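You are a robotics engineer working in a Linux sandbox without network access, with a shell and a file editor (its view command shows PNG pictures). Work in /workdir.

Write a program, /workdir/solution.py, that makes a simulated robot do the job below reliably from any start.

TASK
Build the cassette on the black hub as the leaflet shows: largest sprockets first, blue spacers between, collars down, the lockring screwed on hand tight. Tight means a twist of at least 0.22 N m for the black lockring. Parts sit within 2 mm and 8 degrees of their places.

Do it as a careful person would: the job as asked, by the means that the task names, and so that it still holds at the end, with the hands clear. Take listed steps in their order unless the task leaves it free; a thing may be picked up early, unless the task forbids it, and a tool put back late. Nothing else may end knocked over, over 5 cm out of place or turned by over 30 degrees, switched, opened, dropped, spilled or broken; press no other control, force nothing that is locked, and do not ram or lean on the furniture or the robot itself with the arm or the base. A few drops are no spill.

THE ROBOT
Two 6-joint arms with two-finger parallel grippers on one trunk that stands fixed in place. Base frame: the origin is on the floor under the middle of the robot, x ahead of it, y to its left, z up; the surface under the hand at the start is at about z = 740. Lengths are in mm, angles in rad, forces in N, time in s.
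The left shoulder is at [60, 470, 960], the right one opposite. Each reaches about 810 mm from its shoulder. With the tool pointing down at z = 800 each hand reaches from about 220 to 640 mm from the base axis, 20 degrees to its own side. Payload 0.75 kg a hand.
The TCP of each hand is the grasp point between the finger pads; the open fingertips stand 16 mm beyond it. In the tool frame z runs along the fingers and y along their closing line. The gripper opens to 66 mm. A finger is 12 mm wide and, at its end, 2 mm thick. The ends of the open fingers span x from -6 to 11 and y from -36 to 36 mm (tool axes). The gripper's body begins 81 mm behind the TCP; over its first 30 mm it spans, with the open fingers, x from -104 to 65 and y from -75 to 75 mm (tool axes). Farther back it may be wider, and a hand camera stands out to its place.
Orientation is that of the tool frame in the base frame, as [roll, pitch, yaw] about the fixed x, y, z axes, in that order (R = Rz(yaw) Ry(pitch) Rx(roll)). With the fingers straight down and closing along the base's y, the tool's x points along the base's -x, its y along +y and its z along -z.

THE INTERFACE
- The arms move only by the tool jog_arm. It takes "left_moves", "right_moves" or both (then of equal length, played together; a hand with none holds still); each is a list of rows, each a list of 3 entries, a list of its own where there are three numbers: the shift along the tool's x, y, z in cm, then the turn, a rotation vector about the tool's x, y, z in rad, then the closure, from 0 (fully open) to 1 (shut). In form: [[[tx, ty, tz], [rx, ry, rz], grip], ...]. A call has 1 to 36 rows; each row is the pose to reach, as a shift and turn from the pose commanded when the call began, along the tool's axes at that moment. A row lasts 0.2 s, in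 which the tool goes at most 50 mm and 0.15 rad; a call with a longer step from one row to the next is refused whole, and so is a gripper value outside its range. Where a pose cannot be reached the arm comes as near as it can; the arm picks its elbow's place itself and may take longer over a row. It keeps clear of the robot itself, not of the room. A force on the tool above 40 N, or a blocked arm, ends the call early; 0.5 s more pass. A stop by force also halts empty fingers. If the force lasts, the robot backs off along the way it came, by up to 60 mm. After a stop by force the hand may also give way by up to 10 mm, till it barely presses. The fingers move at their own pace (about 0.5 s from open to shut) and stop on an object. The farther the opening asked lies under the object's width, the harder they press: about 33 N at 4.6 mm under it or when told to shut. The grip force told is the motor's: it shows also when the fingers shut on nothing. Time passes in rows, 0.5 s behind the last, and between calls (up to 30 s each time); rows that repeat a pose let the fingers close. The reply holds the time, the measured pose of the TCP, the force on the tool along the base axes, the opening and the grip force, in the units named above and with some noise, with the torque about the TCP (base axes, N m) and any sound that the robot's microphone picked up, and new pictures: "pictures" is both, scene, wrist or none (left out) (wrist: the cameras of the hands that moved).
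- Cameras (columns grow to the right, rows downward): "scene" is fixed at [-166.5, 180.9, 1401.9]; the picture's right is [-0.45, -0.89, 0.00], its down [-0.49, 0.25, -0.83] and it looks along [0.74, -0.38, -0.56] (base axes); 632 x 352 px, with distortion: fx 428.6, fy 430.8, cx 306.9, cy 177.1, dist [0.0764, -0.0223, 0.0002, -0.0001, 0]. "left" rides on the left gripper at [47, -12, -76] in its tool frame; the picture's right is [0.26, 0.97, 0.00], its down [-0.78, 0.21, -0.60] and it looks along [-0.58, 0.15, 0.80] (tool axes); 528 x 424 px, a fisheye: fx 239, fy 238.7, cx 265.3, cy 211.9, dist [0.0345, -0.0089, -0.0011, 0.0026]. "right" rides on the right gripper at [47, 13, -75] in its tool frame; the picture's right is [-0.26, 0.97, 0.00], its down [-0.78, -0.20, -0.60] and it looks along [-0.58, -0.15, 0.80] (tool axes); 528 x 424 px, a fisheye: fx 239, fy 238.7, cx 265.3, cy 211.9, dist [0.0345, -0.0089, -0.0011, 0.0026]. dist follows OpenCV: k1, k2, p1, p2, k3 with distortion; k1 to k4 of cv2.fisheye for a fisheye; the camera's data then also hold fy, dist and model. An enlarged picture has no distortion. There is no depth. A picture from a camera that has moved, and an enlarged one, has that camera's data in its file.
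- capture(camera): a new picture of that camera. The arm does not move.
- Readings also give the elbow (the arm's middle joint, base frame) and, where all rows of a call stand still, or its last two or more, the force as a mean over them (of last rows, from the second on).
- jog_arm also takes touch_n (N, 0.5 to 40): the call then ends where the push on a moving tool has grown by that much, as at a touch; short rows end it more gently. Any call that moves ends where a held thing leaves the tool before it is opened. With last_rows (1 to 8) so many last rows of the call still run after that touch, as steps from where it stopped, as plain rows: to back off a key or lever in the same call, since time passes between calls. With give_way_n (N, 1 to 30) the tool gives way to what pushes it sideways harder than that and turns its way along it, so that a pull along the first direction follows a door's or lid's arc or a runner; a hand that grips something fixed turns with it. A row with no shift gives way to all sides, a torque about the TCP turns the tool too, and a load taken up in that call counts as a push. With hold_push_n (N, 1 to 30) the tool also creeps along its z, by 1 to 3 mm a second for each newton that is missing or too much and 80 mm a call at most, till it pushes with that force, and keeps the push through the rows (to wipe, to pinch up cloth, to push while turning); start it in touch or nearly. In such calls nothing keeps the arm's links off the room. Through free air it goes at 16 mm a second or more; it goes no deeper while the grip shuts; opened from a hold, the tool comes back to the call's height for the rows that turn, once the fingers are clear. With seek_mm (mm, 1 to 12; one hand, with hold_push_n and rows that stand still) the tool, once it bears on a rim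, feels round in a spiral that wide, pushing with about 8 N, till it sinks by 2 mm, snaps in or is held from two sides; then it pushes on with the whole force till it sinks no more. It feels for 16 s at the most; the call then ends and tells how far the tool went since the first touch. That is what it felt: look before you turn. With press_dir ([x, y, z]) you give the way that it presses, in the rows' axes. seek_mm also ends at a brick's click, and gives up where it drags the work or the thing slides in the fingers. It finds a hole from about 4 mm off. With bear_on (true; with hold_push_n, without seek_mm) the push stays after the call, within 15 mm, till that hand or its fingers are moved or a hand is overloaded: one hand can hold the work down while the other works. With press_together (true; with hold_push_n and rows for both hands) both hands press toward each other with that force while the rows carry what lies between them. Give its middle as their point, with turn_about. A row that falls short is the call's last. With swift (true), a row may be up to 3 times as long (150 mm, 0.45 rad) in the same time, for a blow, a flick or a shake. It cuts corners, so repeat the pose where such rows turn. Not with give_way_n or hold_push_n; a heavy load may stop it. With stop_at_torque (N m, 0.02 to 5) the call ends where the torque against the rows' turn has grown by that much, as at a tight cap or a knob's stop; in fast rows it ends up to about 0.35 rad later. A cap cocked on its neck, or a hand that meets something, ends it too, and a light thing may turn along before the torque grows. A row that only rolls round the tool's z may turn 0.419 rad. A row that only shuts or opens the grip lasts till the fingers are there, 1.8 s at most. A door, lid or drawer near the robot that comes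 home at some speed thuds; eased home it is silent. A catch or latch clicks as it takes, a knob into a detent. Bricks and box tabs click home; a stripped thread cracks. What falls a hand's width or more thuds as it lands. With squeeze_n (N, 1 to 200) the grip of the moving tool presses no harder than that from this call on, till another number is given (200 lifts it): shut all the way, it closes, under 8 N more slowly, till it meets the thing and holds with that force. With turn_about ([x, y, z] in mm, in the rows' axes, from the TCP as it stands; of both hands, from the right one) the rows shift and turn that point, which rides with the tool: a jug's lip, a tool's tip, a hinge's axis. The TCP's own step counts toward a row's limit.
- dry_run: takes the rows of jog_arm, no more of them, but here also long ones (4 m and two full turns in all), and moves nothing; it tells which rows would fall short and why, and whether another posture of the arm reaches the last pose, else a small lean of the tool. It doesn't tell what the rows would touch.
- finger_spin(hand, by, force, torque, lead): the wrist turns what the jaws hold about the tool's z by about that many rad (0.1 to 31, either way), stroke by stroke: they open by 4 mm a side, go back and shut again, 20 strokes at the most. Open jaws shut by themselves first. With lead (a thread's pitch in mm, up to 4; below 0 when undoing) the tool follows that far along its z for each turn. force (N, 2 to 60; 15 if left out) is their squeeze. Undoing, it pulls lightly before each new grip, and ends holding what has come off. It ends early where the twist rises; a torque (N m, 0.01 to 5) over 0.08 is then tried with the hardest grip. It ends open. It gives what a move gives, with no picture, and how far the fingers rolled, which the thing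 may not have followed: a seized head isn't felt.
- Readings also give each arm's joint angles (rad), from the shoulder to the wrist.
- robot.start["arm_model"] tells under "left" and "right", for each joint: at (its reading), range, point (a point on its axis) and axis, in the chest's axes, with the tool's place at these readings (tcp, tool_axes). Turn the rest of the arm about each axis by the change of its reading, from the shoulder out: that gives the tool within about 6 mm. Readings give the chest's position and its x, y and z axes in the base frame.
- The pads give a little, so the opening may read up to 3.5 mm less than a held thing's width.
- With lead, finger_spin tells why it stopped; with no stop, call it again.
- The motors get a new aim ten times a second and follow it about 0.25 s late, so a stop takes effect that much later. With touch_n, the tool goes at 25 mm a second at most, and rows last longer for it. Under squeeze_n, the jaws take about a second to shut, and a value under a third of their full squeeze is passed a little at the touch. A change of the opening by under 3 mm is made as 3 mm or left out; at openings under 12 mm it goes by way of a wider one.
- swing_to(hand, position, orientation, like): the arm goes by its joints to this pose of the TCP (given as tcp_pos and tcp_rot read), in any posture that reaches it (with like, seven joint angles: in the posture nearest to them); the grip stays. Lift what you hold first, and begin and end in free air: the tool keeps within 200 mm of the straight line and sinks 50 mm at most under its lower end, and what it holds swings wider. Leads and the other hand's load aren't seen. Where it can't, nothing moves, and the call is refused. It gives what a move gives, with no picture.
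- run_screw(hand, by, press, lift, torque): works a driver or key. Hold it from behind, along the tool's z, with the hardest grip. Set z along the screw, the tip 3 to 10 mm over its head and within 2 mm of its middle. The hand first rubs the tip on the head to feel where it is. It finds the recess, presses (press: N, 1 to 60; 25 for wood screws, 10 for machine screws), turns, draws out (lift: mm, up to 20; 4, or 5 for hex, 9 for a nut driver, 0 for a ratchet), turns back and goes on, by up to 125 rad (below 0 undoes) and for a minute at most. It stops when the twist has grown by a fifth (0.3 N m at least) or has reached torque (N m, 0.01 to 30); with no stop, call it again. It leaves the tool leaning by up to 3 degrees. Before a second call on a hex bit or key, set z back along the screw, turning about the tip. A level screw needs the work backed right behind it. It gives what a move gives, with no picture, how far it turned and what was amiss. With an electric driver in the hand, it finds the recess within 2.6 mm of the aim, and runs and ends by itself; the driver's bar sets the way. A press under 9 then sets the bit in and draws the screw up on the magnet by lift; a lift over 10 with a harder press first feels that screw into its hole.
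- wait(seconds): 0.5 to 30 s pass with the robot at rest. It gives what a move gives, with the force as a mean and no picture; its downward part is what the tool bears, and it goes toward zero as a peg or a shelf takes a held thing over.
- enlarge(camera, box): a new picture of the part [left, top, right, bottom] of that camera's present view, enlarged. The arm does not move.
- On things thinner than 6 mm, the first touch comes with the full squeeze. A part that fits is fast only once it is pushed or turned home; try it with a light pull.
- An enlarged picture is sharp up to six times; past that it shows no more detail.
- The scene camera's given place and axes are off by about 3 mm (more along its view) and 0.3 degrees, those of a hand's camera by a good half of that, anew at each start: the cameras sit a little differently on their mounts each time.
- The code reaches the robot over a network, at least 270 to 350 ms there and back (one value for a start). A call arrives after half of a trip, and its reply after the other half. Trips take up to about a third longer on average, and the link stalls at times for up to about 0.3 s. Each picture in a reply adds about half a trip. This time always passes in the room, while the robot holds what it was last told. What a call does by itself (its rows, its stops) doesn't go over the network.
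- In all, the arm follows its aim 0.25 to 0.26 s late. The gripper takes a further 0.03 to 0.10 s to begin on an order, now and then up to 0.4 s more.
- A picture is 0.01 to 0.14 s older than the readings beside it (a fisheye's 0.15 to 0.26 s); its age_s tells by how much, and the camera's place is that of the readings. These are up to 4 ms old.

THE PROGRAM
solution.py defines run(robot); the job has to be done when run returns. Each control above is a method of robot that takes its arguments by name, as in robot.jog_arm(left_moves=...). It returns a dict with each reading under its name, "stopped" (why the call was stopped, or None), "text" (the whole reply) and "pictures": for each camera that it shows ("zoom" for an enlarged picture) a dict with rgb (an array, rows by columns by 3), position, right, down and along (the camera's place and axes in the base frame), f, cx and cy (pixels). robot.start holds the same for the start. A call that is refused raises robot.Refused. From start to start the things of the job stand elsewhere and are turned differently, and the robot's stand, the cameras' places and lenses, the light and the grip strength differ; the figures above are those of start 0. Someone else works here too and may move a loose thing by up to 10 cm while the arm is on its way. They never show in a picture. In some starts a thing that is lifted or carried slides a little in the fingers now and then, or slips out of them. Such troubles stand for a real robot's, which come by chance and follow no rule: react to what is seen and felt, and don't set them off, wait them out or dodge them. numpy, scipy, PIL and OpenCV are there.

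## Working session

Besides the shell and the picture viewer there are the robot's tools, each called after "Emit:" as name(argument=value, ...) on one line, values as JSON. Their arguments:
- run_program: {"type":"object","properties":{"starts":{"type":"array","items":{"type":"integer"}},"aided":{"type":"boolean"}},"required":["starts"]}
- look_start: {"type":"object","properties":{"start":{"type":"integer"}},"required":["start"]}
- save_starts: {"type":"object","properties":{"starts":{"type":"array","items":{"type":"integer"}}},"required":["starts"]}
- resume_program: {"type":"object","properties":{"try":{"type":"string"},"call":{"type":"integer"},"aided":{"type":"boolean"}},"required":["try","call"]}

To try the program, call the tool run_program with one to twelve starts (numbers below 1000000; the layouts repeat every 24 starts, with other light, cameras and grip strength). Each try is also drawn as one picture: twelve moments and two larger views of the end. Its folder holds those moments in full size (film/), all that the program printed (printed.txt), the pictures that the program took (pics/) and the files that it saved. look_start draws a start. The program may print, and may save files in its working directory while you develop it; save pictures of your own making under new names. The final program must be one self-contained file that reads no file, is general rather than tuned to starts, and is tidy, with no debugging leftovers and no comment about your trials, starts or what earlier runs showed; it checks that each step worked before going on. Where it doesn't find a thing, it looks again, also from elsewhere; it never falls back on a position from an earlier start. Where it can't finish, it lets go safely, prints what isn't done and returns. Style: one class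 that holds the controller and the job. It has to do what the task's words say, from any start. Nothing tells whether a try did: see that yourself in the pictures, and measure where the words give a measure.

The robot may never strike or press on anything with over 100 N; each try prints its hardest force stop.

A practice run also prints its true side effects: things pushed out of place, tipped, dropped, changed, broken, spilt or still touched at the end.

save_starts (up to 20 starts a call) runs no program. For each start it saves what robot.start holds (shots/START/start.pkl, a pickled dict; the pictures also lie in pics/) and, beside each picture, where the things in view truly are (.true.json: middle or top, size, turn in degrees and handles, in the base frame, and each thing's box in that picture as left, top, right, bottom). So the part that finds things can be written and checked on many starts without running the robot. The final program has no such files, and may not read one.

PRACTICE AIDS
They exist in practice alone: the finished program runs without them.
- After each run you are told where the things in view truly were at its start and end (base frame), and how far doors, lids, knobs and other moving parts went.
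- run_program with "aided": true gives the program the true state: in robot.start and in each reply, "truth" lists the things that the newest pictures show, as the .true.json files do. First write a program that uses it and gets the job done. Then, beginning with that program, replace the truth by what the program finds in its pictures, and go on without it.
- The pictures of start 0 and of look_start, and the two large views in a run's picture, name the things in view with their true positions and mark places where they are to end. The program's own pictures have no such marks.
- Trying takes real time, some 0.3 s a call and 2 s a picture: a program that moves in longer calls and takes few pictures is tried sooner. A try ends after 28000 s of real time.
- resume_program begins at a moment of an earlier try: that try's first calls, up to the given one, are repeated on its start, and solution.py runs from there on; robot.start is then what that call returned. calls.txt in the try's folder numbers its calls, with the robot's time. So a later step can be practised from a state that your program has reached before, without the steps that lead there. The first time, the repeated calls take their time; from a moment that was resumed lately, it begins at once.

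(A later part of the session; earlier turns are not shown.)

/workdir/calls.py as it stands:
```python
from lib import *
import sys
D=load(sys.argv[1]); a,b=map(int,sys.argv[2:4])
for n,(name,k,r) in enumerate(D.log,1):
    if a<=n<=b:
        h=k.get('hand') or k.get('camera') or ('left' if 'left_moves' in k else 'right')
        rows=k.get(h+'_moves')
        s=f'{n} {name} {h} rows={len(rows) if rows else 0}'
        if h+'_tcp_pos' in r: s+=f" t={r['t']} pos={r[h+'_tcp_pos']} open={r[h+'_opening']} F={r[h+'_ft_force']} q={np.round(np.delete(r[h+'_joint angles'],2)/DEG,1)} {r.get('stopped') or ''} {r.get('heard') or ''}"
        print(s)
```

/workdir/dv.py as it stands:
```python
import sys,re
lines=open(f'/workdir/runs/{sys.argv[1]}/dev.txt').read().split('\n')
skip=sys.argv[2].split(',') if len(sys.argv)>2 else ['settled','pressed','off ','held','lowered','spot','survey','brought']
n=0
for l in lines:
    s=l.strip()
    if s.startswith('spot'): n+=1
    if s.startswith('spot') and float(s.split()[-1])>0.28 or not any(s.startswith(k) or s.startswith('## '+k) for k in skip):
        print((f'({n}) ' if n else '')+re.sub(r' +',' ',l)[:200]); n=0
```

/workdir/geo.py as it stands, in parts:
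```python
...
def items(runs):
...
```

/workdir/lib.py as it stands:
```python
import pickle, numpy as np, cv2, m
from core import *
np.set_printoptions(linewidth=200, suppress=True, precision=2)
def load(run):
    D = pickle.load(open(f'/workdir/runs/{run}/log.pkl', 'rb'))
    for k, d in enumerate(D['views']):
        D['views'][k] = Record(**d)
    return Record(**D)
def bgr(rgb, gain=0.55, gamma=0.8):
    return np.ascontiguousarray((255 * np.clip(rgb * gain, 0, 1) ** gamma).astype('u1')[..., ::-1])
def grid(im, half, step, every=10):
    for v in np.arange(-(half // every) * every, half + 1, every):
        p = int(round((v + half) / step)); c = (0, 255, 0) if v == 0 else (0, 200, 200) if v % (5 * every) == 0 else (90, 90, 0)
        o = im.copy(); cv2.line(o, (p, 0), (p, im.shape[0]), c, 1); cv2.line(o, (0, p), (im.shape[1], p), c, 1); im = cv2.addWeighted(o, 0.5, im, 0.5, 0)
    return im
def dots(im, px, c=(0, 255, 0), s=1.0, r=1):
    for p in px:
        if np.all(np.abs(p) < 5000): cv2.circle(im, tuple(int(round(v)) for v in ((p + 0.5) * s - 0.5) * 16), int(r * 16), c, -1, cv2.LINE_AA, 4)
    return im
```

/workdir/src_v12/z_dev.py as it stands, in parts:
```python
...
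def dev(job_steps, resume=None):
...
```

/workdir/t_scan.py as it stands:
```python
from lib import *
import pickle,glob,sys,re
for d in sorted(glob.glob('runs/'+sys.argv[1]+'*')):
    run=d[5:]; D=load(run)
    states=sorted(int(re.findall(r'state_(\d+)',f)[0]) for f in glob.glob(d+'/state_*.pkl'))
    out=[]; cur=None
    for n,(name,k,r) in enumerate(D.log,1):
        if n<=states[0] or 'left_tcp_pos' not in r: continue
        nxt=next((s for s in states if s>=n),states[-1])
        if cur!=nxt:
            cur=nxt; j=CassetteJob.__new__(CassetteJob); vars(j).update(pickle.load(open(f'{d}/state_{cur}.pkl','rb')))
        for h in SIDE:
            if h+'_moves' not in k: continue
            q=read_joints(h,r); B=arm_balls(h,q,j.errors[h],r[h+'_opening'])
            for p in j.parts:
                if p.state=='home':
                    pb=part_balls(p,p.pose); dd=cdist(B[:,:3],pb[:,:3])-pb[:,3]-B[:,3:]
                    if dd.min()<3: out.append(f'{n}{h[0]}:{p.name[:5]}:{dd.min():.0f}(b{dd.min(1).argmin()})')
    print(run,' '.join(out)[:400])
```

Emit:
run_program(starts=[124,125,126,127,128,129,130,131,132,133,134,139])

```text
start 124: the program ran to its end; ended at 1056 s after 482 calls; force stops 0; side effects: none; picture: runs/048_start124/film.png
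truly, at the start (base frame, mm): sprocket cluster middle [386.0, -45.0, 812.0], turned 54.0 degrees; blue spacer middle [422.0, -191.0, 763.0], turned -111.0 degrees; twenty-one-tooth sprocket middle [432.0, 22.0, 794.0], turned -36.0 degrees; blue spacer middle [361.0, -350.0, 763.0], turned -111.0 degrees; nineteen-tooth sprocket middle [362.0, -75.0, 790.0], turned -36.0 degrees; blue spacer middle [470.0, -301.0, 763.0], turned -111.0 degrees; seventeen-tooth sprocket middle [456.0, 54.0, 786.0], turned -36.0 degrees; fifteen-tooth sprocket middle [411.0, -11.0, 782.0], turned -126.0 degrees; thirteen-tooth sprocket middle [500.0, -221.0, 764.0], turned -111.0 degrees; eleven-tooth sprocket middle [392.0, -270.0, 764.0], turned -111.0 degrees; black lockring middle [439.0, -380.0, 757.0], turned -111.0 degrees; peg board middle [431.0, -285.0, 752.0], turned -111.0 degrees; sprocket holder middle [411.0, -11.0, 759.0], turned -126.0 degrees
truly, at the end (base frame, mm): sprocket cluster middle [510.0, -105.0, 868.0], turned -50.0 degrees; blue spacer middle [510.0, -105.0, 875.0], turned -160.0 degrees; twenty-one-tooth sprocket middle [510.0, -105.0, 877.0], turned -90.0 degrees; blue spacer middle [510.0, -105.0, 883.0], turned 20.0 degrees; nineteen-tooth sprocket middle [510.0, -106.0, 881.0], turned -50.0 degrees; blue spacer middle [510.0, -105.0, 879.0], turned -160.0 degrees; seventeen-tooth sprocket middle [510.0, -105.0, 885.0], turned -90.0 degrees; fifteen-tooth sprocket middle [510.0, -105.0, 888.0], turned -90.0 degrees; thirteen-tooth sprocket middle [510.0, -105.0, 893.0], turned -130.0 degrees; eleven-tooth sprocket middle [510.0, -105.0, 897.0], turned -10.0 degrees; black lockring middle [510.0, -105.0, 899.0], turned -180.0 degrees; peg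 board middle [430.0, -286.0, 752.0], turned -111.0 degrees; new ratchet ring middle [470.0, 550.0, 744.0], turned -90.0 degrees; black freehub body middle [500.0, 615.0, 760.0], turned -90.0 degrees; ratchet spring middle [540.0, 550.0, 743.0], turned -90.0 degrees
Trouble: stopped in row 1 (right hand): the held thing left the tool; the commanded pose is now the measured one
The cassette is built and its lockring is tight.

start 125: the program ran to its end; ended at 1023 s after 473 calls; force stops 0; side effects: none; picture: runs/048_start125/film.png
truly, at the start (base frame, mm): sprocket cluster middle [403.0, 32.0, 812.0], turned 59.0 degrees; blue spacer middle [545.0, -228.0, 763.0], turned -70.0 degrees; twenty-one-tooth sprocket middle [443.0, 103.0, 794.0], turned -31.0 degrees; blue spacer middle [602.0, -388.0, 763.0], turned -70.0 degrees; nineteen-tooth sprocket middle [382.0, 0.0, 790.0], turned -31.0 degrees; blue spacer middle [652.0, -280.0, 763.0], turned -70.0 degrees; seventeen-tooth sprocket middle [465.0, 137.0, 786.0], turned -31.0 degrees; fifteen-tooth sprocket middle [425.0, 68.0, 782.0], turned -121.0 degrees; thirteen-tooth sprocket middle [624.0, -200.0, 764.0], turned -70.0 degrees; eleven-tooth sprocket middle [573.0, -308.0, 764.0], turned -70.0 degrees; black lockring middle [681.0, -360.0, 757.0], turned -70.0 degrees; sprocket holder middle [424.0, 67.0, 759.0], turned -121.0 degrees
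truly, at the end (base frame, mm): sprocket cluster middle [510.0, -105.0, 868.0], turned -50.0 degrees; blue spacer middle [510.0, -105.0, 875.0], turned -100.0 degrees; twenty-one-tooth sprocket middle [510.0, -105.0, 877.0], turned -90.0 degrees; blue spacer middle [510.0, -105.0, 883.0], turned -1.0 degrees; nineteen-tooth sprocket middle [510.0, -105.0, 881.0], turned -50.0 degrees; blue spacer middle [510.0, -105.0, 879.0], turned -50.0 degrees; seventeen-tooth sprocket middle [510.0, -105.0, 885.0], turned -50.0 degrees; fifteen-tooth sprocket middle [510.0, -105.0, 888.0], turned -90.0 degrees; thirteen-tooth sprocket middle [510.0, -105.0, 893.0], turned -90.0 degrees; eleven-tooth sprocket middle [510.0, -105.0, 897.0], turned -50.0 degrees; black lockring middle [510.0, -105.0, 899.0], turned -161.0 degrees
The cassette is built and its lockring is tight.

start 126: the program ran to its end; ended at 1006 s after 456 calls; force stops 1, the hardest at 49 N; side effects: none; picture: runs/048_start126/film.png
truly, at the start (base frame, mm): sprocket cluster middle [396.0, -36.0, 812.0], turned 71.0 degrees; blue spacer middle [476.0, -223.0, 763.0], turned -74.0 degrees; twenty-one-tooth sprocket middle [421.0, 41.0, 794.0], turned -19.0 degrees; blue spacer middle [523.0, -386.0, 763.0], turned -74.0 degrees; nineteen-tooth sprocket middle [382.0, -72.0, 790.0], turned -19.0 degrees; blue spacer middle [580.0, -282.0, 763.0], turned -74.0 degrees; seventeen-tooth sprocket middle [435.0, 79.0, 786.0], turned -19.0 degrees; fifteen-tooth sprocket middle [410.0, 3.0, 782.0], turned -109.0 degrees; thirteen-tooth sprocket middle [557.0, -200.0, 764.0], turned -74.0 degrees; eleven-tooth sprocket middle [499.0, -305.0, 764.0], turned -74.0 degrees;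 black lockring middle [603.0, -364.0, 757.0], turned -74.0 degrees; sprocket holder middle [410.0, 3.0, 759.0], turned -109.0 degrees; peg board middle [540.0, -293.0, 752.0], turned -74.0 degrees; yellow scrap tray middle [620.0, 290.0, 755.0], turned -90.0 degrees
truly, at the end (base frame, mm): sprocket cluster middle [510.0, -105.0, 868.0], turned -50.0 degrees; blue spacer middle [510.0, -105.0, 875.0], turned -140.0 degrees; twenty-one-tooth sprocket middle [510.0, -105.0, 877.0], turned -50.0 degrees; blue spacer middle [510.0, -105.0, 883.0], turned 4.0 degrees; nineteen-tooth sprocket middle [510.0, -105.0, 881.0], turned -90.0 degrees; blue spacer middle [510.0, -105.0, 879.0], turned -90.0 degrees; seventeen-tooth sprocket middle [510.0, -105.0, 885.0], turned -90.0 degrees; fifteen-tooth sprocket middle [510.0, -105.0, 888.0], turned -90.0 degrees; thirteen-tooth sprocket middle [510.0, -105.0, 893.0], turned -90.0 degrees; eleven-tooth sprocket middle [510.0, -105.0, 897.0], turned -10.0 degrees; black lockring middle [510.0, -105.0, 899.0], turned 160.0 degrees; peg board middle [540.0, -293.0, 752.0], turned -74.0 degrees
Trouble: stopped in row 4 (left hand): the force on the tool passed its limit at 49 N (the readings are from after the stop); the commanded pose is now the measured one
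Trouble: stopped in row 4 (right hand): the held thing left the tool; the commanded pose is now the measured one
The cassette is built and its lockring is tight.

start 127: the program ran to its end; ended at 1002 s after 464 calls; force stops 0; side effects: none; picture: runs/048_start127/film.png
truly, at the start (base frame, mm): sprocket cluster middle [495.0, 50.0, 812.0], turned 78.0 degrees; blue spacer middle [465.0, -273.0, 763.0], turned -86.0 degrees; twenty-one-tooth sprocket middle [511.0, 130.0, 794.0], turned -12.0 degrees; blue spacer middle [476.0, -443.0, 763.0], turned -86.0 degrees; nineteen-tooth sprocket middle [485.0, 13.0, 790.0], turned -12.0 degrees; blue spacer middle [554.0, -352.0, 763.0], turned -86.0 degrees; seventeen-tooth sprocket middle [520.0, 169.0, 786.0], turned -12.0 degrees; fifteen-tooth sprocket middle [504.0, 91.0, 782.0], turned -102.0 degrees; thirteen-tooth sprocket middle [549.0, -268.0, 764.0], turned -86.0 degrees; eleven-tooth sprocket middle [470.0, -358.0, 764.0], turned -86.0 degrees; black lockring middle [560.0, -437.0, 757.0], turned -86.0 degrees; peg board middle [512.0, -355.0, 752.0], turned -86.0 degrees; sprocket holder middle [504.0, 90.0, 759.0], turned -102.0 degrees; yellow scrap tray middle [620.0, 290.0, 755.0], turned -90.0 degrees
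truly, at the end (base frame, mm): sprocket cluster middle [510.0, -105.0, 868.0], turned -90.0 degrees; blue spacer middle [510.0, -105.0, 875.0], turned -130.0 degrees; twenty-one-tooth sprocket middle [510.0, -105.0, 877.0], turned -50.0 degrees; blue spacer middle [510.0, -105.0, 883.0], turned 30.0 degrees; nineteen-tooth sprocket middle [510.0, -105.0, 881.0], turned -90.0 degrees; blue spacer middle [510.0, -105.0, 879.0], turned -100.0 degrees; seventeen-tooth sprocket middle [510.0, -105.0, 886.0], turned -50.0 degrees; fifteen-tooth sprocket middle [510.0, -105.0, 889.0], turned -90.0 degrees; thirteen-tooth sprocket middle [510.0, -105.0, 893.0], turned -90.0 degrees; eleven-tooth sprocket middle [510.0, -105.0, 897.0], turned -130.0 degrees; black lockring middle [510.0, -105.0, 899.0], turned -40.0 degrees; peg board middle [512.0, -355.0, 752.0], turned -86.0 degrees
The cassette is built and its lockring is tight.

start 128: the program ran to its end; ended at 1010 s after 477 calls; force stops 0; side effects: none; picture: runs/048_start128/film.png
truly, at the start (base frame, mm): sprocket cluster middle [486.0, 50.0, 812.0], turned 96.0 degrees; blue spacer middle [455.0, -238.0, 763.0], turned -92.0 degrees; twenty-one-tooth sprocket middle [475.0, 130.0, 794.0], turned 6.0 degrees; blue spacer middle [449.0, -408.0, 763.0], turned -92.0 degrees; nineteen-tooth sprocket middle [488.0, 11.0, 790.0], turned 6.0 degrees; blue spacer middle [536.0, -326.0, 763.0], turned -92.0 degrees; seventeen-tooth sprocket middle [472.0, 170.0, 786.0], turned 6.0 degrees; fifteen-tooth sprocket middle [481.0, 91.0, 782.0], turned -84.0 degrees; thirteen-tooth sprocket middle [539.0, -241.0, 764.0], turned -92.0 degrees; eleven-tooth sprocket middle [452.0, -323.0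, 764.0], turned -92.0 degrees; black lockring middle [533.0, -411.0, 757.0], turned -92.0 degrees; sprocket holder middle [481.0, 91.0, 759.0], turned -84.0 degrees; peg board middle [494.0, -324.0, 752.0], turned -92.0 degrees; yellow scrap tray middle [620.0, 290.0, 755.0], turned -90.0 degrees
truly, at the end (base frame, mm): sprocket cluster middle [510.0, -105.0, 868.0], turned -90.0 degrees; blue spacer middle [510.0, -105.0, 875.0], turned -150.0 degrees; twenty-one-tooth sprocket middle [510.0, -105.0, 877.0], turned -90.0 degrees; blue spacer middle [510.0, -105.0, 883.0], turned 39.0 degrees; nineteen-tooth sprocket middle [510.0, -105.0, 881.0], turned -89.0 degrees; blue spacer middle [510.0, -105.0, 879.0], turned -110.0 degrees; seventeen-tooth sprocket middle [510.0, -105.0, 885.0], turned -90.0 degrees; fifteen-tooth sprocket middle [510.0, -105.0, 888.0], turned -90.0 degrees; thirteen-tooth sprocket middle [510.0, -105.0, 893.0], turned -89.0 degrees; eleven-tooth sprocket middle [510.0, -105.0, 897.0], turned -170.0 degrees; black lockring middle [510.0, -105.0, 899.0], turned -128.0 degrees; peg board middle [493.0, -325.0, 752.0], turned -92.0 degrees; new ratchet ring middle [470.0, 550.0, 744.0], turned -90.0 degrees; black freehub body middle [500.0, 615.0, 760.0], turned -90.0 degrees; ratchet spring middle [540.0, 550.0, 743.0], turned -90.0 degrees
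The cassette is built and its lockring is tight.

start 129: the program ran to its end; ended at 1094 s after 508 calls; force stops 0; side effects: none; picture: runs/048_start129/film.png
truly, at the start (base frame, mm): sprocket cluster middle [476.0, 48.0, 812.0], turned 111.0 degrees; blue spacer middle [331.0, -116.0, 763.0], turned -76.0 degrees; twenty-one-tooth sprocket middle [445.0, 123.0, 794.0], turned 21.0 degrees; blue spacer middle [372.0, -281.0, 763.0], turned -76.0 degrees; nineteen-tooth sprocket middle [488.0, 11.0, 790.0], turned 21.0 degrees; blue spacer middle [433.0, -178.0, 763.0], turned -76.0 degrees; seventeen-tooth sprocket middle [431.0, 161.0, 786.0], turned 21.0 degrees; fifteen-tooth sprocket middle [461.0, 87.0, 782.0], turned -69.0 degrees; thirteen-tooth sprocket middle [412.0, -96.0, 764.0], turned -76.0 degrees; eleven-tooth sprocket middle [351.0, -199.0, 764.0], turned -76.0 degrees; black lockring middle [453.0, -261.0, 757.0], turned -76.0 degrees; peg board middle [392.0, -188.0, 752.0], turned -76.0 degrees; sprocket holder middle [461.0, 86.0, 759.0], turned -69.0 degrees
truly, at the end (base frame, mm): sprocket cluster middle [510.0, -105.0, 868.0], turned -90.0 degrees; blue spacer middle [510.0, -105.0, 875.0], turned -150.0 degrees; twenty-one-tooth sprocket middle [510.0, -105.0, 877.0], turned -50.0 degrees; nineteen-tooth sprocket middle [510.0, -105.0, 881.0], turned -90.0 degrees; blue spacer middle [510.0, -105.0, 879.0], turned -119.0 degrees; seventeen-tooth sprocket middle [510.0, -105.0, 885.0], turned -50.0 degrees; fifteen-tooth sprocket middle [510.0, -105.0, 888.0], turned -50.0 degrees; thirteen-tooth sprocket middle [510.0, -105.0, 893.0], turned -90.0 degrees; eleven-tooth sprocket middle [510.0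, -105.0, 897.0], turned -170.0 degrees; black lockring middle [510.0, -105.0, 899.0], turned -127.0 degrees; peg board middle [391.0, -189.0, 752.0], turned -76.0 degrees
The cassette is built and its lockring is tight.

start 130: the program ran to its end; ended at 1080 s after 541 calls; force stops 0; side effects: none; picture: runs/048_start130/film.png
truly, at the start (base frame, mm): sprocket cluster middle [509.0, 31.0, 812.0], turned 124.0 degrees; blue spacer middle [348.0, -185.0, 763.0], turned -80.0 degrees; twenty-one-tooth sprocket middle [483.0, 108.0, 794.0], turned 17.0 degrees; blue spacer middle [376.0, -353.0, 763.0], turned -80.0 degrees; nineteen-tooth sprocket middle [518.0, -6.0, 790.0], turned 17.0 degrees; blue spacer middle [445.0, -255.0, 763.0], turned -80.0 degrees; seventeen-tooth sprocket middle [472.0, 147.0, 786.0], turned 17.0 degrees; fifteen-tooth sprocket middle [495.0, 70.0, 782.0], turned 14.0 degrees; thirteen-tooth sprocket middle [430.0, -171.0, 764.0], turned -80.0 degrees; eleven-tooth sprocket middle [362.0, -269.0, 764.0], turned -80.0 degrees; black lockring middle [459.0, -339.0, 757.0], turned -80.0 degrees; sprocket holder middle [496.0, 70.0, 759.0], turned -73.0 degrees; peg board middle [403.0, -262.0, 752.0], turned -80.0 degrees; yellow scrap tray middle [620.0, 290.0, 755.0], turned -90.0 degrees
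truly, at the end (base frame, mm): sprocket cluster middle [510.0, -105.0, 868.0], turned -90.0 degrees; blue spacer middle [510.0, -105.0, 875.0], turned -1.0 degrees; twenty-one-tooth sprocket middle [510.0, -105.0, 877.0], turned -90.0 degrees; nineteen-tooth sprocket middle [510.0, -105.0, 881.0], turned 150.0 degrees; blue spacer middle [510.0, -105.0, 879.0], turned 1.0 degrees; seventeen-tooth sprocket middle [510.0, -105.0, 885.0], turned -90.0 degrees; fifteen-tooth sprocket middle [510.0, -105.0, 888.0], turned -90.0 degrees; thirteen-tooth sprocket middle [510.0, -105.0, 893.0], turned -50.0 degrees; eleven-tooth sprocket middle [510.0, -105.0, 897.0], turned 30.0 degrees; black lockring middle [510.0, -105.0, 899.0], turned -105.0 degrees; peg board middle [403.0, -262.0, 752.0], turned -80.0 degrees; new ratchet ring middle [470.0, 550.0, 744.0], turned -90.0 degrees; black freehub body middle [500.0, 615.0, 760.0], turned -90.0 degrees
The cassette is built and its lockring is tight.

start 131: the program ran to its end; ended at 1111 s after 525 calls; force stops 0; side effects: none; picture: runs/048_start131/film.png
truly, at the start (base frame, mm): sprocket cluster middle [489.0, 45.0, 812.0], turned 98.0 degrees; blue spacer middle [478.0, -219.0, 763.0], turned -106.0 degrees; twenty-one-tooth sprocket middle [476.0, 125.0, 794.0], turned 8.0 degrees; blue spacer middle [430.0, -382.0, 763.0], turned -106.0 degrees; nineteen-tooth sprocket middle [492.0, 6.0, 790.0], turned 8.0 degrees; blue spacer middle [535.0, -324.0, 763.0], turned -106.0 degrees; seventeen-tooth sprocket middle [471.0, 165.0, 786.0], turned 8.0 degrees; fifteen-tooth sprocket middle [483.0, 86.0, 782.0], turned -82.0 degrees; thirteen-tooth sprocket middle [558.0, -242.0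, 764.0], turned -106.0 degrees; eleven-tooth sprocket middle [454.0, -301.0, 764.0], turned -106.0 degrees; black lockring middle [511.0, -406.0, 757.0], turned -106.0 degrees; tall red riser middle [460.0, 690.0, 750.0], turned -90.0 degrees; black freehub body middle [500.0, 615.0, 760.0], turned -90.0 degrees; white arm cup middle [465.0, 777.0, 750.0], turned -90.0 degrees; new ratchet ring middle [470.0, 550.0, 744.0], turned -90.0 degrees; short silver riser middle [580.0, 690.0, 745.0], turned -90.0 degrees
truly, at the end (base frame, mm): sprocket cluster middle [510.0, -105.0, 868.0], turned -90.0 degrees; blue spacer middle [510.0, -105.0, 875.0], turned -110.0 degrees; twenty-one-tooth sprocket middle [510.0, -105.0, 877.0], turned -90.0 degrees; blue spacer middle [510.0, -105.0, 883.0], turned 20.0 degrees; nineteen-tooth sprocket middle [510.0, -105.0, 881.0], turned -90.0 degrees; blue spacer middle [510.0, -105.0, 879.0], turned -110.0 degrees; seventeen-tooth sprocket middle [510.0, -105.0, 885.0], turned -90.0 degrees; fifteen-tooth sprocket middle [510.0, -105.0, 888.0], turned -90.0 degrees; thirteen-tooth sprocket middle [510.0, -105.0, 893.0], turned -90.0 degrees; eleven-tooth sprocket middle [510.0, -105.0, 897.0], turned -9.0 degrees; black lockring middle [510.0, -105.0, 899.0], turned 106.0 degrees; peg board middle [494.0, -312.0, 752.0], turned -106.0 degrees
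The cassette is built and its lockring is tight.

start 132: the program ran to its end; ended at 991 s after 467 calls; force stops 0; side effects: none; picture: runs/048_start132/film.png
truly, at the start (base frame, mm): sprocket cluster middle [424.0, 81.0, 812.0], turned 80.0 degrees; blue spacer middle [424.0, -206.0, 763.0], turned -103.0 degrees; twenty-one-tooth sprocket middle [436.0, 162.0, 794.0], turned -10.0 degrees; nineteen-tooth sprocket middle [415.0, 43.0, 790.0], turned -10.0 degrees; blue spacer middle [486.0, -308.0, 763.0], turned -103.0 degrees; seventeen-tooth sprocket middle [444.0, 201.0, 786.0], turned -10.0 degrees; fifteen-tooth sprocket middle [431.0, 122.0, 782.0], turned -100.0 degrees; thirteen-tooth sprocket middle [506.0, -225.0, 764.0], turned -103.0 degrees; eleven-tooth sprocket middle [405.0, -288.0, 764.0], turned -103.0 degrees; black lockring middle [467.0, -390.0, 757.0], turned -103.0 degrees; sprocket holder middle [431.0, 122.0, 759.0], turned -100.0 degrees; peg board middle [446.0, -298.0, 752.0], turned -103.0 degrees; yellow scrap tray middle [620.0, 290.0, 755.0], turned -90.0 degrees
truly, at the end (base frame, mm): sprocket cluster middle [510.0, -105.0, 868.0], turned -50.0 degrees; blue spacer middle [510.0, -105.0, 875.0], turned -162.0 degrees; twenty-one-tooth sprocket middle [510.0, -105.0, 877.0], turned -50.0 degrees; blue spacer middle [510.0, -105.0, 883.0], turned 30.0 degrees; nineteen-tooth sprocket middle [510.0, -105.0, 881.0], turned -90.0 degrees; blue spacer middle [510.0, -105.0, 879.0], turned -140.0 degrees; seventeen-tooth sprocket middle [510.0, -105.0, 886.0], turned -50.0 degrees; fifteen-tooth sprocket middle [510.0, -105.0, 889.0], turned -50.0 degrees; thirteen-tooth sprocket middle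 [510.0, -105.0, 893.0], turned -130.0 degrees; eleven-tooth sprocket middle [510.0, -105.0, 897.0], turned -10.0 degrees; black lockring middle [510.0, -105.0, 899.0], turned -179.0 degrees; peg board middle [445.0, -298.0, 752.0], turned -103.0 degrees
The cassette is built and its lockring is tight.

start 133: the program ran to its end; ended at 1179 s after 549 calls; force stops 0; side effects: none; picture: runs/048_start133/film.png
truly, at the start (base frame, mm): sprocket cluster middle [466.0, 55.0, 812.0], turned 120.0 degrees; blue spacer middle [464.0, -246.0, 763.0], turned -75.0 degrees; twenty-one-tooth sprocket middle [424.0, 124.0, 794.0], turned 30.0 degrees; blue spacer middle [509.0, -410.0, 763.0], turned -75.0 degrees; nineteen-tooth sprocket middle [484.0, 21.0, 790.0], turned 30.0 degrees; blue spacer middle [567.0, -306.0, 763.0], turned -75.0 degrees; seventeen-tooth sprocket middle [404.0, 159.0, 786.0], turned 30.0 degrees; fifteen-tooth sprocket middle [445.0, 91.0, 782.0], turned -60.0 degrees; thirteen-tooth sprocket middle [545.0, -224.0, 764.0], turned -75.0 degrees; eleven-tooth sprocket middle [486.0, -328.0, 764.0], turned -75.0 degrees; black lockring middle [590.0, -388.0, 757.0], turned -75.0 degrees; sprocket holder middle [446.0, 91.0, 759.0], turned -60.0 degrees; peg board middle [527.0, -317.0, 752.0], turned -75.0 degrees
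truly, at the end (base frame, mm): sprocket cluster middle [510.0, -105.0, 868.0], turned -50.0 degrees; blue spacer middle [510.0, -105.0, 875.0], turned 133.0 degrees; twenty-one-tooth sprocket middle [510.0, -105.0, 877.0], turned -50.0 degrees; blue spacer middle [510.0, -105.0, 883.0], turned -99.0 degrees; nineteen-tooth sprocket middle [510.0, -105.0, 881.0], turned 151.0 degrees; blue spacer middle [510.0, -105.0, 879.0], turned -100.0 degrees; seventeen-tooth sprocket middle [510.0, -105.0, 886.0], turned -90.0 degrees; fifteen-tooth sprocket middle [510.0, -105.0, 889.0], turned -89.0 degrees; thirteen-tooth sprocket middle [510.0, -105.0, 893.0], turned 151.0 degrees; eleven-tooth sprocket middle [510.0, -105.0, 897.0], turned -129.0 degrees; black lockring middle [510.0, -105.0, 899.0], turned -52.0 degrees; new ratchet ring middle [470.0, 550.0, 744.0], turned -90.0 degrees; peg board middle [526.0, -317.0, 752.0], turned -75.0 degrees
Trouble: the first spacer left the fingers
Trouble: the 13-tooth sprocket left the fingers
The cassette is built and its lockring is tight.

start 134: the program ran to its end; ended at 1107 s after 527 calls; force stops 0; side effects: none; picture: runs/048_start134/film.png
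truly, at the start (base frame, mm): sprocket cluster middle [446.0, 61.0, 812.0], turned 125.0 degrees; blue spacer middle [414.0, -275.0, 763.0], turned -64.0 degrees; twenty-one-tooth sprocket middle [397.0, 126.0, 794.0], turned 35.0 degrees; blue spacer middle [489.0, -427.0, 763.0], turned -64.0 degrees; nineteen-tooth sprocket middle [467.0, 28.0, 790.0], turned 35.0 degrees; blue spacer middle [527.0, -314.0, 763.0], turned -64.0 degrees; seventeen-tooth sprocket middle [374.0, 159.0, 786.0], turned 35.0 degrees; fifteen-tooth sprocket middle [421.0, 95.0, 782.0], turned -55.0 degrees; thirteen-tooth sprocket middle [490.0, -238.0, 764.0], turned -64.0 degrees; eleven-tooth sprocket middle [452.0, -351.0, 764.0], turned -64.0 degrees; black lockring middle [564.0, -391.0, 757.0], turned -64.0 degrees; sprocket holder middle [422.0, 94.0, 759.0], turned -55.0 degrees; peg board middle [489.0, -333.0, 752.0], turned -64.0 degrees; yellow scrap tray middle [620.0, 290.0, 755.0], turned -90.0 degrees
truly, at the end (base frame, mm): sprocket cluster middle [510.0, -105.0, 868.0], turned -50.0 degrees; blue spacer middle [510.0, -105.0, 875.0], turned 39.0 degrees; twenty-one-tooth sprocket middle [510.0, -105.0, 877.0], turned -50.0 degrees; blue spacer middle [510.0, -105.0, 883.0], turned 50.0 degrees; nineteen-tooth sprocket middle [510.0, -105.0, 881.0], turned 151.0 degrees; blue spacer middle [510.0, -105.0, 879.0], turned 0.0 degrees; seventeen-tooth sprocket middle [510.0, -105.0, 885.0], turned -51.0 degrees; fifteen-tooth sprocket middle [510.0, -105.0, 888.0], turned -51.0 degrees; thirteen-tooth sprocket middle [510.0, -105.0, 892.0], turned -91.0 degrees; eleven-tooth sprocket middle [510.0, -105.0, 897.0], turned -132.0 degrees; black lockring middle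 [510.0, -105.0, 899.0], turned 83.0 degrees; peg board middle [489.0, -333.0, 752.0], turned -64.0 degrees; new ratchet ring middle [470.0, 550.0, 744.0], turned -90.0 degrees; black freehub body middle [500.0, 615.0, 760.0], turned -90.0 degrees
The cassette is built and its lockring is tight.

start 139: the program ran to its end; ended at 1036 s after 488 calls; force stops 0; side effects: none; picture: runs/048_start139/film.png
truly, at the start (base frame, mm): sprocket cluster middle [429.0, -5.0, 812.0], turned 57.0 degrees; blue spacer middle [391.0, -201.0, 763.0], turned -117.0 degrees; twenty-one-tooth sprocket middle [472.0, 64.0, 794.0], turned -33.0 degrees; blue spacer middle [315.0, -353.0, 763.0], turned -117.0 degrees; nineteen-tooth sprocket middle [406.0, -37.0, 790.0], turned -33.0 degrees; blue spacer middle [428.0, -315.0, 763.0], turned -117.0 degrees; seventeen-tooth sprocket middle [495.0, 97.0, 786.0], turned -33.0 degrees; fifteen-tooth sprocket middle [452.0, 30.0, 782.0], turned -123.0 degrees; thirteen-tooth sprocket middle [466.0, -239.0, 764.0], turned -117.0 degrees; eleven-tooth sprocket middle [353.0, -277.0, 764.0], turned -117.0 degrees; black lockring middle [390.0, -391.0, 757.0], turned -117.0 degrees; sprocket holder middle [452.0, 29.0, 759.0], turned -123.0 degrees; peg board middle [390.0, -296.0, 752.0], turned -117.0 degrees
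truly, at the end (base frame, mm): sprocket cluster middle [510.0, -105.0, 868.0], turned -50.0 degrees; blue spacer middle [510.0, -105.0, 875.0], turned -180.0 degrees; twenty-one-tooth sprocket middle [510.0, -105.0, 877.0], turned -90.0 degrees; nineteen-tooth sprocket middle [510.0, -105.0, 881.0], turned -90.0 degrees; blue spacer middle [510.0, -105.0, 879.0], turned 0.0 degrees; seventeen-tooth sprocket middle [510.0, -105.0, 886.0], turned -50.0 degrees; fifteen-tooth sprocket middle [510.0, -105.0, 889.0], turned -90.0 degrees; thirteen-tooth sprocket middle [510.0, -105.0, 893.0], turned -170.0 degrees; eleven-tooth sprocket middle [510.0, -105.0, 897.0], turned -10.0 degrees; black lockring middle [510.0, -105.0, 899.0], turned -4.0 degrees; peg board middle [391.0, -296.0, 752.0], turned -117.0 degrees; new ratchet ring middle [470.0, 550.0, 744.0], turned -90.0 degrees; black freehub body middle [500.0, 615.0, 760.0], turned -90.0 degrees
The cassette is built and its lockring is tight.
```

```bash
cd /workdir; python3 t_scan.py 048 | cut -c1-260; python3 dv.py 048_start126 | cut -c1-220 | head -60; for r in runs/048_*; do echo $r $(grep "stroke.*True" $r/dev.txt | tail -1 | cut -c1-220); done
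```

```text
048_start124 
048_start125 
048_start126 
048_start127 
048_start128 
048_start129 
048_start130 
048_start131 
048_start132 
048_start133 
048_start134 
048_start139 
hub [ 513.52 -101.73 897.41] [0.08 0.29 0.41] [0. 0. 0.15] 0.73
 grasp left face True 0.0 1.0 0.53 0.24 27.01
 close [-0.24 -0.28 0.71] [-0.1 0.9 -0.14] 0.53
 take left face True 0.0 1.0 0.52 0.24
 gripped 10.3 32.4 [-0.21 -0.41 0.81] [2.6, -4.6, 1.2]
 wide 0.5
 seat [ 0.24 -0.07 0.32] [-0.12 0. 0.33] 0.51 hub [ 0.09 -0.23 -0.71] 0.61
## done sprocket cluster call 69 t 182.0 real 151
 grasp right rim True 0.0 1.0 0.67 0.73 76.44
 close [ 0.14 -0.12 0.13] [-0.03 0. 0. ] 0.63
 take right rim True 0.0 1.0 0.67 0.73
 gripped 40.5 33.1 [ 0.33 -0.13 -0.24] [-0.7, -0.2, -0.1]
 seat [ 0.88 -0.17 2.21] [-0.44 -1.33 0. ] 0.35 hub [-0.38 0.64 -0.23] 0.73
## done first spacer call 96 t 233.8 real 214
 grasp left face True 0.0 1.0 0.66 0.33 36.84
 close [-0.38 -1.75 0.07] [ 0.12 -0.09 -117.49] 0.59
 take left face True 0.0 1.0 0.7 0.33
 gripped 0.8 33.2 [ 0.05 -0.26 0.59] [-2.1, 3.2, -0.1]
 wide 0.59
 seat [-0.08 -0.32 0.18] [ 0.05 0.23 -0.13] 0.4 hub [ 0.11 -0.3 -0.13] 0.7
## done 21-tooth sprocket call 134 t 320.4 real 298
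 grasp right rim True 0.0 1.0 0.51 0.73 58.58
 close [-0.46 0.33 -0.16] [-0.01 -0.01 0. ] 0.66
 take right rim True 0.0 1.0 0.5 0.73
 gripped 40.5 33.2 [0.2 0.49 0.15] [6.2, 1.6, -0.5]
 seat [ 0.09 -0.49 2.08] [-1.69 -0.55 0. ] 0.36 hub [-0.36 0.81 -0.27] 0.7
## done second spacer call 160 t 367.5 real 350
 grasp left face True 0.0 1.0 0.46 0.31 33.63
 close [-0.5 0.15 -0.68] [-0.16 0.01 2.72] 0.51
 take left face True 0.0 1.0 0.45 0.31
 gripped 0.8 33.5 [ 0.82 -0.11 -0.08] [1.0, 0.3, -0.2]
 wide 0.58
call 196 jog_arm t 440.1 STOP stopped in row 4 (left hand): the force on the tool passed its limit at 49 N (the readings are from after the stop); the commanded pose is now the measured one [] [469.3,
 STOP left stopped in row 4 (left hand): the force on the tool passed its limit at 49 N (the readings are from after the stop); the commanded pose is now the measured one [ -2.28 4.93 -11.66 0.19 -6.3
TROUBLE stopped in row 4 (left hand): the force on the tool passed its limit at 49 N (the readings are from after the stop); the commanded pose is now the measured one
 seat [-0.32 -0.14 0.03] [ 0.19 0.1 -0.29] 0.39 hub [ 0.22 -0.25 -0.31] 0.71
## done 19-tooth sprocket call 208 t 470.5 real 469
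 grasp right rim True 0.0 1.0 0.81 0.73 84.99
 close [0.38 0.6 0.24] [0.01 0.02 0. ] 0.57
 take right rim True 0.0 1.0 0.81 0.73
 gripped 40.5 33.4 [ 0.12 -0.57 0.38] [-0.2, 0.8, 0.4]
 seat [-0.58 -0.35 1.77] [-0.59 1.03 0. ] 0.33 hub [-0.42 0.59 -0.48] 0.67
## done third spacer call 235 t 516.2 real 529
 grasp left face True 0.0 1.0 0.67 0.34 38.97
 close [ 0.08 -0.32 -0.51] [-0.08 -0.02 2.38] 0.55
 take left face True 0.0 1.0 0.6 0.34
 gripped 0.5 33.3 [-0.08 -0.54 -0.46] [-0.6, 0.4, -0.4]
 wide 0.52
 seat [-0.35 -0.13 -0.06] [0.04 0. 0.22] 0.44 hub [ 0.08 -0.17 -0.38] 0.67
## done 17-tooth sprocket call 264 t 588.7 real 601
 grasp left face True 0.0 1.0 0.62 0.35 39.31
 close [-0.94 0.91 0.71] [ 0.32 -0.16 -117.95] 0.58
 take left face True 0.0 1.0 0.65 0.35
 gripped 0.5 32.8 [0.71 0.33 0.04] [0.8, -4.2, -0.6]
 wide 0.53
 wide 0.38
 seat [ 0.27 -0.2 0.01] [-0.31 0.02 -0.05] 0.41 hub [ 0.2 -0.09 -0.26] 0.71
## done 15-tooth sprocket call 294 t 665.6 real 690
 grasp right rim True 0.0 1.0 0.46 0.72 53.02
 close [-0.26 -0.7 -0.09] [-0.06 0.02 0. ] 0.72
runs/048_start124 stroke 10 True [0. 0.37 0.28 0.27 0.37 0.37 0.33 0.21 0.39 0.48] 0.0 32.1
runs/048_start125 stroke 10 True [ 0. 0.02 0.06 0.01 0.01 -0.06 -0.04 0. -0. -0.03 0.08 0.06 0.01 0.04 0.06 0.04 0.11 0.05 0.1 0.08 0.11 0.12 0.13 0.1 0.4 0.33 0.37 0.55] -0.1 33.1
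runs/048_start126 stroke 10 True [0. 0.39 0.26 0.28 0.45] 0.5 33.0
runs/048_start127 stroke 10 True [0. 0.2 0.21 0.3 0.31 0.38 0.37 0.26 0.27 0.35 0.43] 0.9 30.0
runs/048_start128 stroke 11 True [0. 0.38 0.3 0.25 0.4 0.43] 1.0 32.1
runs/048_start129 stroke 11 True [0. 0.09 0.19 0.22 0.29 0.37 0.24 0.17 0.15 0.32 0.28 0.17 0.25 0.27 0.35 0.15 0.15 0.18 0.24 0.29 0.22 0.23 0.32 0.29 0.27 0.16 0.17 0.31 0.32] 0.2 25.8
runs/048_start130 stroke 10 True [ 0. 0.01 -0.01 0. -0.01 0.03 0.04 0.02 0.06 0.09 -0.04 0.06 0.08 0.11 0.09 -0.02 0.06 0.01 0.05 0.03 0.06 0.09 0.01 -0.03 0.06 0.35 0.53] 1.6 32.8
runs/048_start131 stroke 12 True [0. 0.48] 2.5 33.3
runs/048_start132 stroke 10 True [0. 0.18 0.34 0.37 0.41 0.28 0.27 0.26 0.35 0.43] 0.9 33.2
runs/048_start133 stroke 10 True [0. 0.31 0.4 0.43] 1.5 33.4
runs/048_start134 stroke 11 True [0. 0.1 0.08 0.07 0.11 0.07 0.11 0.17 0.14 0.16 0.22 0.22 0.24 0.25 0.29 0.25 0.33 0.26 0.31 0.33 0.41 0.38 0.35 0.38 0.43] -0.2 28.8
runs/048_start139 stroke 10 True [0. 0.4 0.35 0.26 0.22 0.32 0.38 0.3 0.16 0.43] -1.7 33.5
```

```bash
cd /workdir && python3 calls.py 048_start126 186 202 | cut -c1-260; grep -n -B12 -A6 "call 196" runs/048_start126/dev.txt | cut -c1-250
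```

```text
186 enlarge right rows=0
187 jog_arm left rows=1 t=428.0 pos=[473.0, -83.3, 903.3] open=0.8 F=[2.7, -3.4, -0.7] q=[  60.3   52.6   77.4 -144.3   46.3 -117.2]  
188 jog_arm left rows=1 t=429.0 pos=[473.7, -82.2, 902.8] open=0.8 F=[2.1, -0.5, 0.2] q=[  60.3   52.6   77.4 -143.8   46.4 -117.8]  
189 jog_arm left rows=1 t=430.0 pos=[473.0, -83.4, 903.3] open=0.8 F=[1.0, -3.7, -0.6] q=[  60.3   52.6   77.4 -144.3   46.4 -117.4]  
190 jog_arm left rows=1 t=431.0 pos=[473.6, -81.4, 901.4] open=0.8 F=[4.3, -6.6, -4.1] q=[  60.3   52.6   77.6 -143.6   46.4 -117.9]  
191 jog_arm left rows=1 t=432.0 pos=[473.0, -82.1, 902.0] open=0.8 F=[1.6, -2.9, -2.8] q=[  60.3   52.6   77.6 -144.1   46.4 -117.6]  
192 jog_arm left rows=12 t=435.2 pos=[472.7, -82.0, 895.0] open=0.8 F=[-0.2, 2.2, 4.9] q=[  60.2   53.2   77.6 -144.3   46.4 -117.3]  
193 enlarge right rows=0
194 jog_arm left rows=3 t=437.2 pos=[472.8, -82.0, 889.9] open=0.8 F=[-4.9, 8.2, 5.2] q=[  60.3   53.7   77.4 -144.3   46.4 -117.3]  
195 jog_arm left rows=3 t=438.6 pos=[472.8, -82.1, 889.5] open=7.8 F=[1.5, -3.2, -2.1] q=[  60.3   53.8   77.3 -144.2   46.3 -117.3]  
196 jog_arm left rows=15 t=440.1 pos=[469.3, -79.8, 890.6] open=7.8 F=[-4.9, 8.1, 2.1] q=[  60.4   53.    78.8 -144.7   46.9 -116.3] stopped in row 4 (left hand): the force on the tool passed its limit at 49 N (the readings are from after the stop); the comman
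197 swing_to left rows=0 t=441.2 pos=[469.8, -79.7, 890.7] open=7.8 F=[2.8, -2.3, -1.3] q=[  60.4   53.    78.7 -144.5   46.8 -116.4]  
198 swing_to right rows=0 t=442.2 pos=[512.8, -136.3, 968.3] open=52.4 F=[-7.1, -4.2, -2.4] q=[ 32.   41.8  44.6  12.5  88.6 103.4]  
199 jog_arm left rows=3 t=443.6 pos=[469.6, -79.6, 890.6] open=11.9 F=[2.6, -4.2, -1.7] q=[  60.4   53.    78.8 -144.5   46.8 -116.1]  
200 jog_arm left rows=11 t=446.6 pos=[444.3, -62.3, 888.5] open=11.9 F=[1.9, -3.8, -2.2] q=[  62.    49.3   87.4 -145.    51.3 -113.4]  
201 jog_arm right rows=3 t=448.0 pos=[512.8, -136.5, 965.1] open=52.4 F=[-10.1, -6.7, -4.8] q=[ 31.9  41.7  45.5  12.6  87.9 103.1]  
202 jog_arm right rows=11 t=451.1 pos=[513.2, -144.3, 993.0] open=52.4 F=[-9.4, -4.6, -4.5] q=[ 31.2  41.5  40.5  12.6  93.2 103.5]  
86-    wide 0.58
87-  held [ 0.72  0.48 -0.89] [ 0.03  0.32 -0.23] 0.58 hub [ 0.15 -0.35  0.08] 0.71
88-       off [ 0.53  0.32 12.2 ] [-0.42  0.24 -0.15]
89-## brought 19-tooth sprocket call 181 t 420.4 real 399
90-    settled 2 0.71 2.48
91-  held [-0.11  0.13  0.07] [ 0.13  0.01 -0.02] 0.55 hub [ 0.28 -0.25 -0.23] 0.81
92-       off [0.89 0.13 3.04] [ 0.09 -0.26 -0.13]
93-    settled 5 0.27 2.24
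94-  pressed [-0.25 -0.34 -5.63] [-0.2, 2.2, 4.9] 0.8
95-  held [-0.05  0.29  0.32] [ 0.24 -0.24  0.02] 0.46 hub [ 0.44 -0.32 -0.45] 0.74
96-       off [-0.37 -0.2  -5.09] [-0.13 -0.16 -0.11]
97-  lowered -7.5 [ -0.41  -0.2  -10.37] [-4.9, 8.2, 5.2]
98:call 196 jog_arm t 440.1 STOP stopped in row 4 (left hand): the force on the tool passed its limit at 49 N (the readings are from after the stop); the commanded pose is now the measured one [] [469.3, -79.8, 890.6] [513.3, -135.7, 968.2]
99-  STOP left stopped in row 4 (left hand): the force on the tool passed its limit at 49 N (the readings are from after the stop); the commanded pose is now the measured one [ -2.28   4.93 -11.66   0.19  -6.31  -2.69]
100-TROUBLE stopped in row 4 (left hand): the force on the tool passed its limit at 49 N (the readings are from after the stop); the commanded pose is now the measured one
101-  seat [-0.32 -0.14  0.03] [ 0.19  0.1  -0.29] 0.39 hub [ 0.22 -0.25 -0.31] 0.71
102-## done 19-tooth sprocket call 208 t 470.5 real 469
103-  grasp right rim True 0.0 1.0 0.81 0.73 84.99
104-  close [0.38 0.6  0.24] [0.01 0.02 0.  ] 0.57
```

```bash
cd /workdir && python3 - <<'EOF'
import glob,re,collections,numpy as np
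S=collections.defaultdict(list)
for f in sorted(glob.glob('runs/04[678]_*/dev.txt')):
    last=None; pressed=None
    for l in open(f):
        if 'lowered' in l:
            v=[float(x) for x in re.findall(r'-?\d+\.?\d*',l)]; last=(v[0],v[3])
        if l.startswith('## brought'): name=l.split()[2]; last=None
        if l.startswith('## done') and last: S[name].append(last[1]-last[0]); last=None
for k,v in S.items(): print(k,len(v),np.round(np.percentile(v,[0,10,50,90,100]),1))
EOF
grep -h "STOP stopped" runs/04[678]_*/dev.txt | grep -v "left the tool" | cut -c1-120 | head -30; grep -c "force on the tool" runs/04[678]_*/printed.txt | grep -v ":0"
```

```text
sprocket 36 [-4.4 -3.9 -2.5 -0.8 10.4]
first 36 [-0.9  0.1  0.8  1.5  2.3]
21-tooth 20 [-3.4 -2.4 -1.3  1.1  2.1]
second 36 [-3.  -1.2  0.2  2.1  4.2]
third 35 [-0.8 -0.6  0.5  1.6  2.8]
13-tooth 2 [0.4 0.5 0.8 1.2 1.3]
19-tooth 7 [-2.9 -2.3 -1.8 -0.7  0.1]
17-tooth 1 [-0.7 -0.7 -0.7 -0.7 -0.7]
call 66 jog_arm t 172.1 STOP stopped in row 13 (left hand): the force on the tool passed its limit at 40 N (the readings
call 69 jog_arm t 176.9 STOP stopped in row 5 (left hand): the force on the tool passed its limit at 40 N (the readings 
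call 115 jog_arm t 279.9 STOP stopped in row 16 (left hand): the arm was blocked; the commanded pose is now the measured
call 127 jog_arm t 300.9 STOP stopped in row 1 (left hand): the arm was blocked; the commanded pose is now the measured 
call 198 jog_arm t 450.6 STOP stopped in row 17 (left hand): the arm was blocked; the commanded pose is now the measured
call 202 jog_arm t 459.4 STOP stopped in row 7 (left hand): the arm was blocked; the commanded pose is now the measured 
call 205 jog_arm t 465.6 STOP stopped in row 7 (left hand): the arm was blocked; the commanded pose is now the measured 
call 278 jog_arm t 607.2 STOP stopped in row 24 (left hand): the arm was blocked; the commanded pose is now the measured
call 280 jog_arm t 610.7 STOP stopped in row 6 (left hand): the arm was blocked; the commanded pose is now the measured 
call 283 jog_arm t 617.2 STOP stopped in row 6 (left hand): the arm was blocked; the commanded pose is now the measured 
call 290 jog_arm t 632.1 STOP stopped in row 2 (left hand): the arm was blocked; the commanded pose is now the measured 
call 367 jog_arm t 829.4 STOP stopped in row 7 (left hand): the arm was blocked; the commanded pose is now the measured 
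call 371 jog_arm t 837.9 STOP stopped in row 8 (left hand): the arm was blocked; the commanded pose is now the measured 
call 405 jog_arm t 922.6 STOP stopped in row 17 (left hand): the arm was blocked; the commanded pose is now the measured
call 426 jog_arm t 972.0 STOP stopped in row 7 (right hand): the force on the tool passed its limit at 50 N (the reading
call 666 jog_arm t 1575.6 STOP stopped in row 10 (right hand): the force on the tool passed its limit at 40 N (the readi
call 745 jog_arm t 1784.7 STOP stopped in row 6 (right hand): the force on the tool passed its limit at 40 N (the readin
call 748 jog_arm t 1789.8 STOP stopped in row 8 (right hand): the force on the tool passed its limit at 40 N (the readin
call 753 jog_arm t 1799.4 STOP stopped in row 7 (right hand): the force on the tool passed its limit at 40 N (the readin
call 756 jog_arm t 1804.3 STOP stopped in row 7 (right hand): the force on the tool passed its limit at 40 N (the readin
call 759 jog_arm t 1809.6 STOP stopped in row 7 (right hand): the force on the tool passed its limit at 40 N (the readin
call 762 jog_arm t 1813.9 STOP stopped in row 5 (right hand): the force on the tool passed its limit at 40 N (the readin
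call 767 jog_arm t 1824.1 STOP stopped in row 7 (right hand): the force on the tool passed its limit at 40 N (the readin
call 770 jog_arm t 1829.2 STOP stopped in row 7 (right hand): the force on the tool passed its limit at 40 N (the readin
call 196 jog_arm t 440.1 STOP stopped in row 4 (left hand): the force on the tool passed its limit at 49 N (the readings
runs/047_start115/printed.txt:1
runs/047_start119/printed.txt:1
runs/047_start122/printed.txt:5
runs/048_start126/printed.txt:1
```

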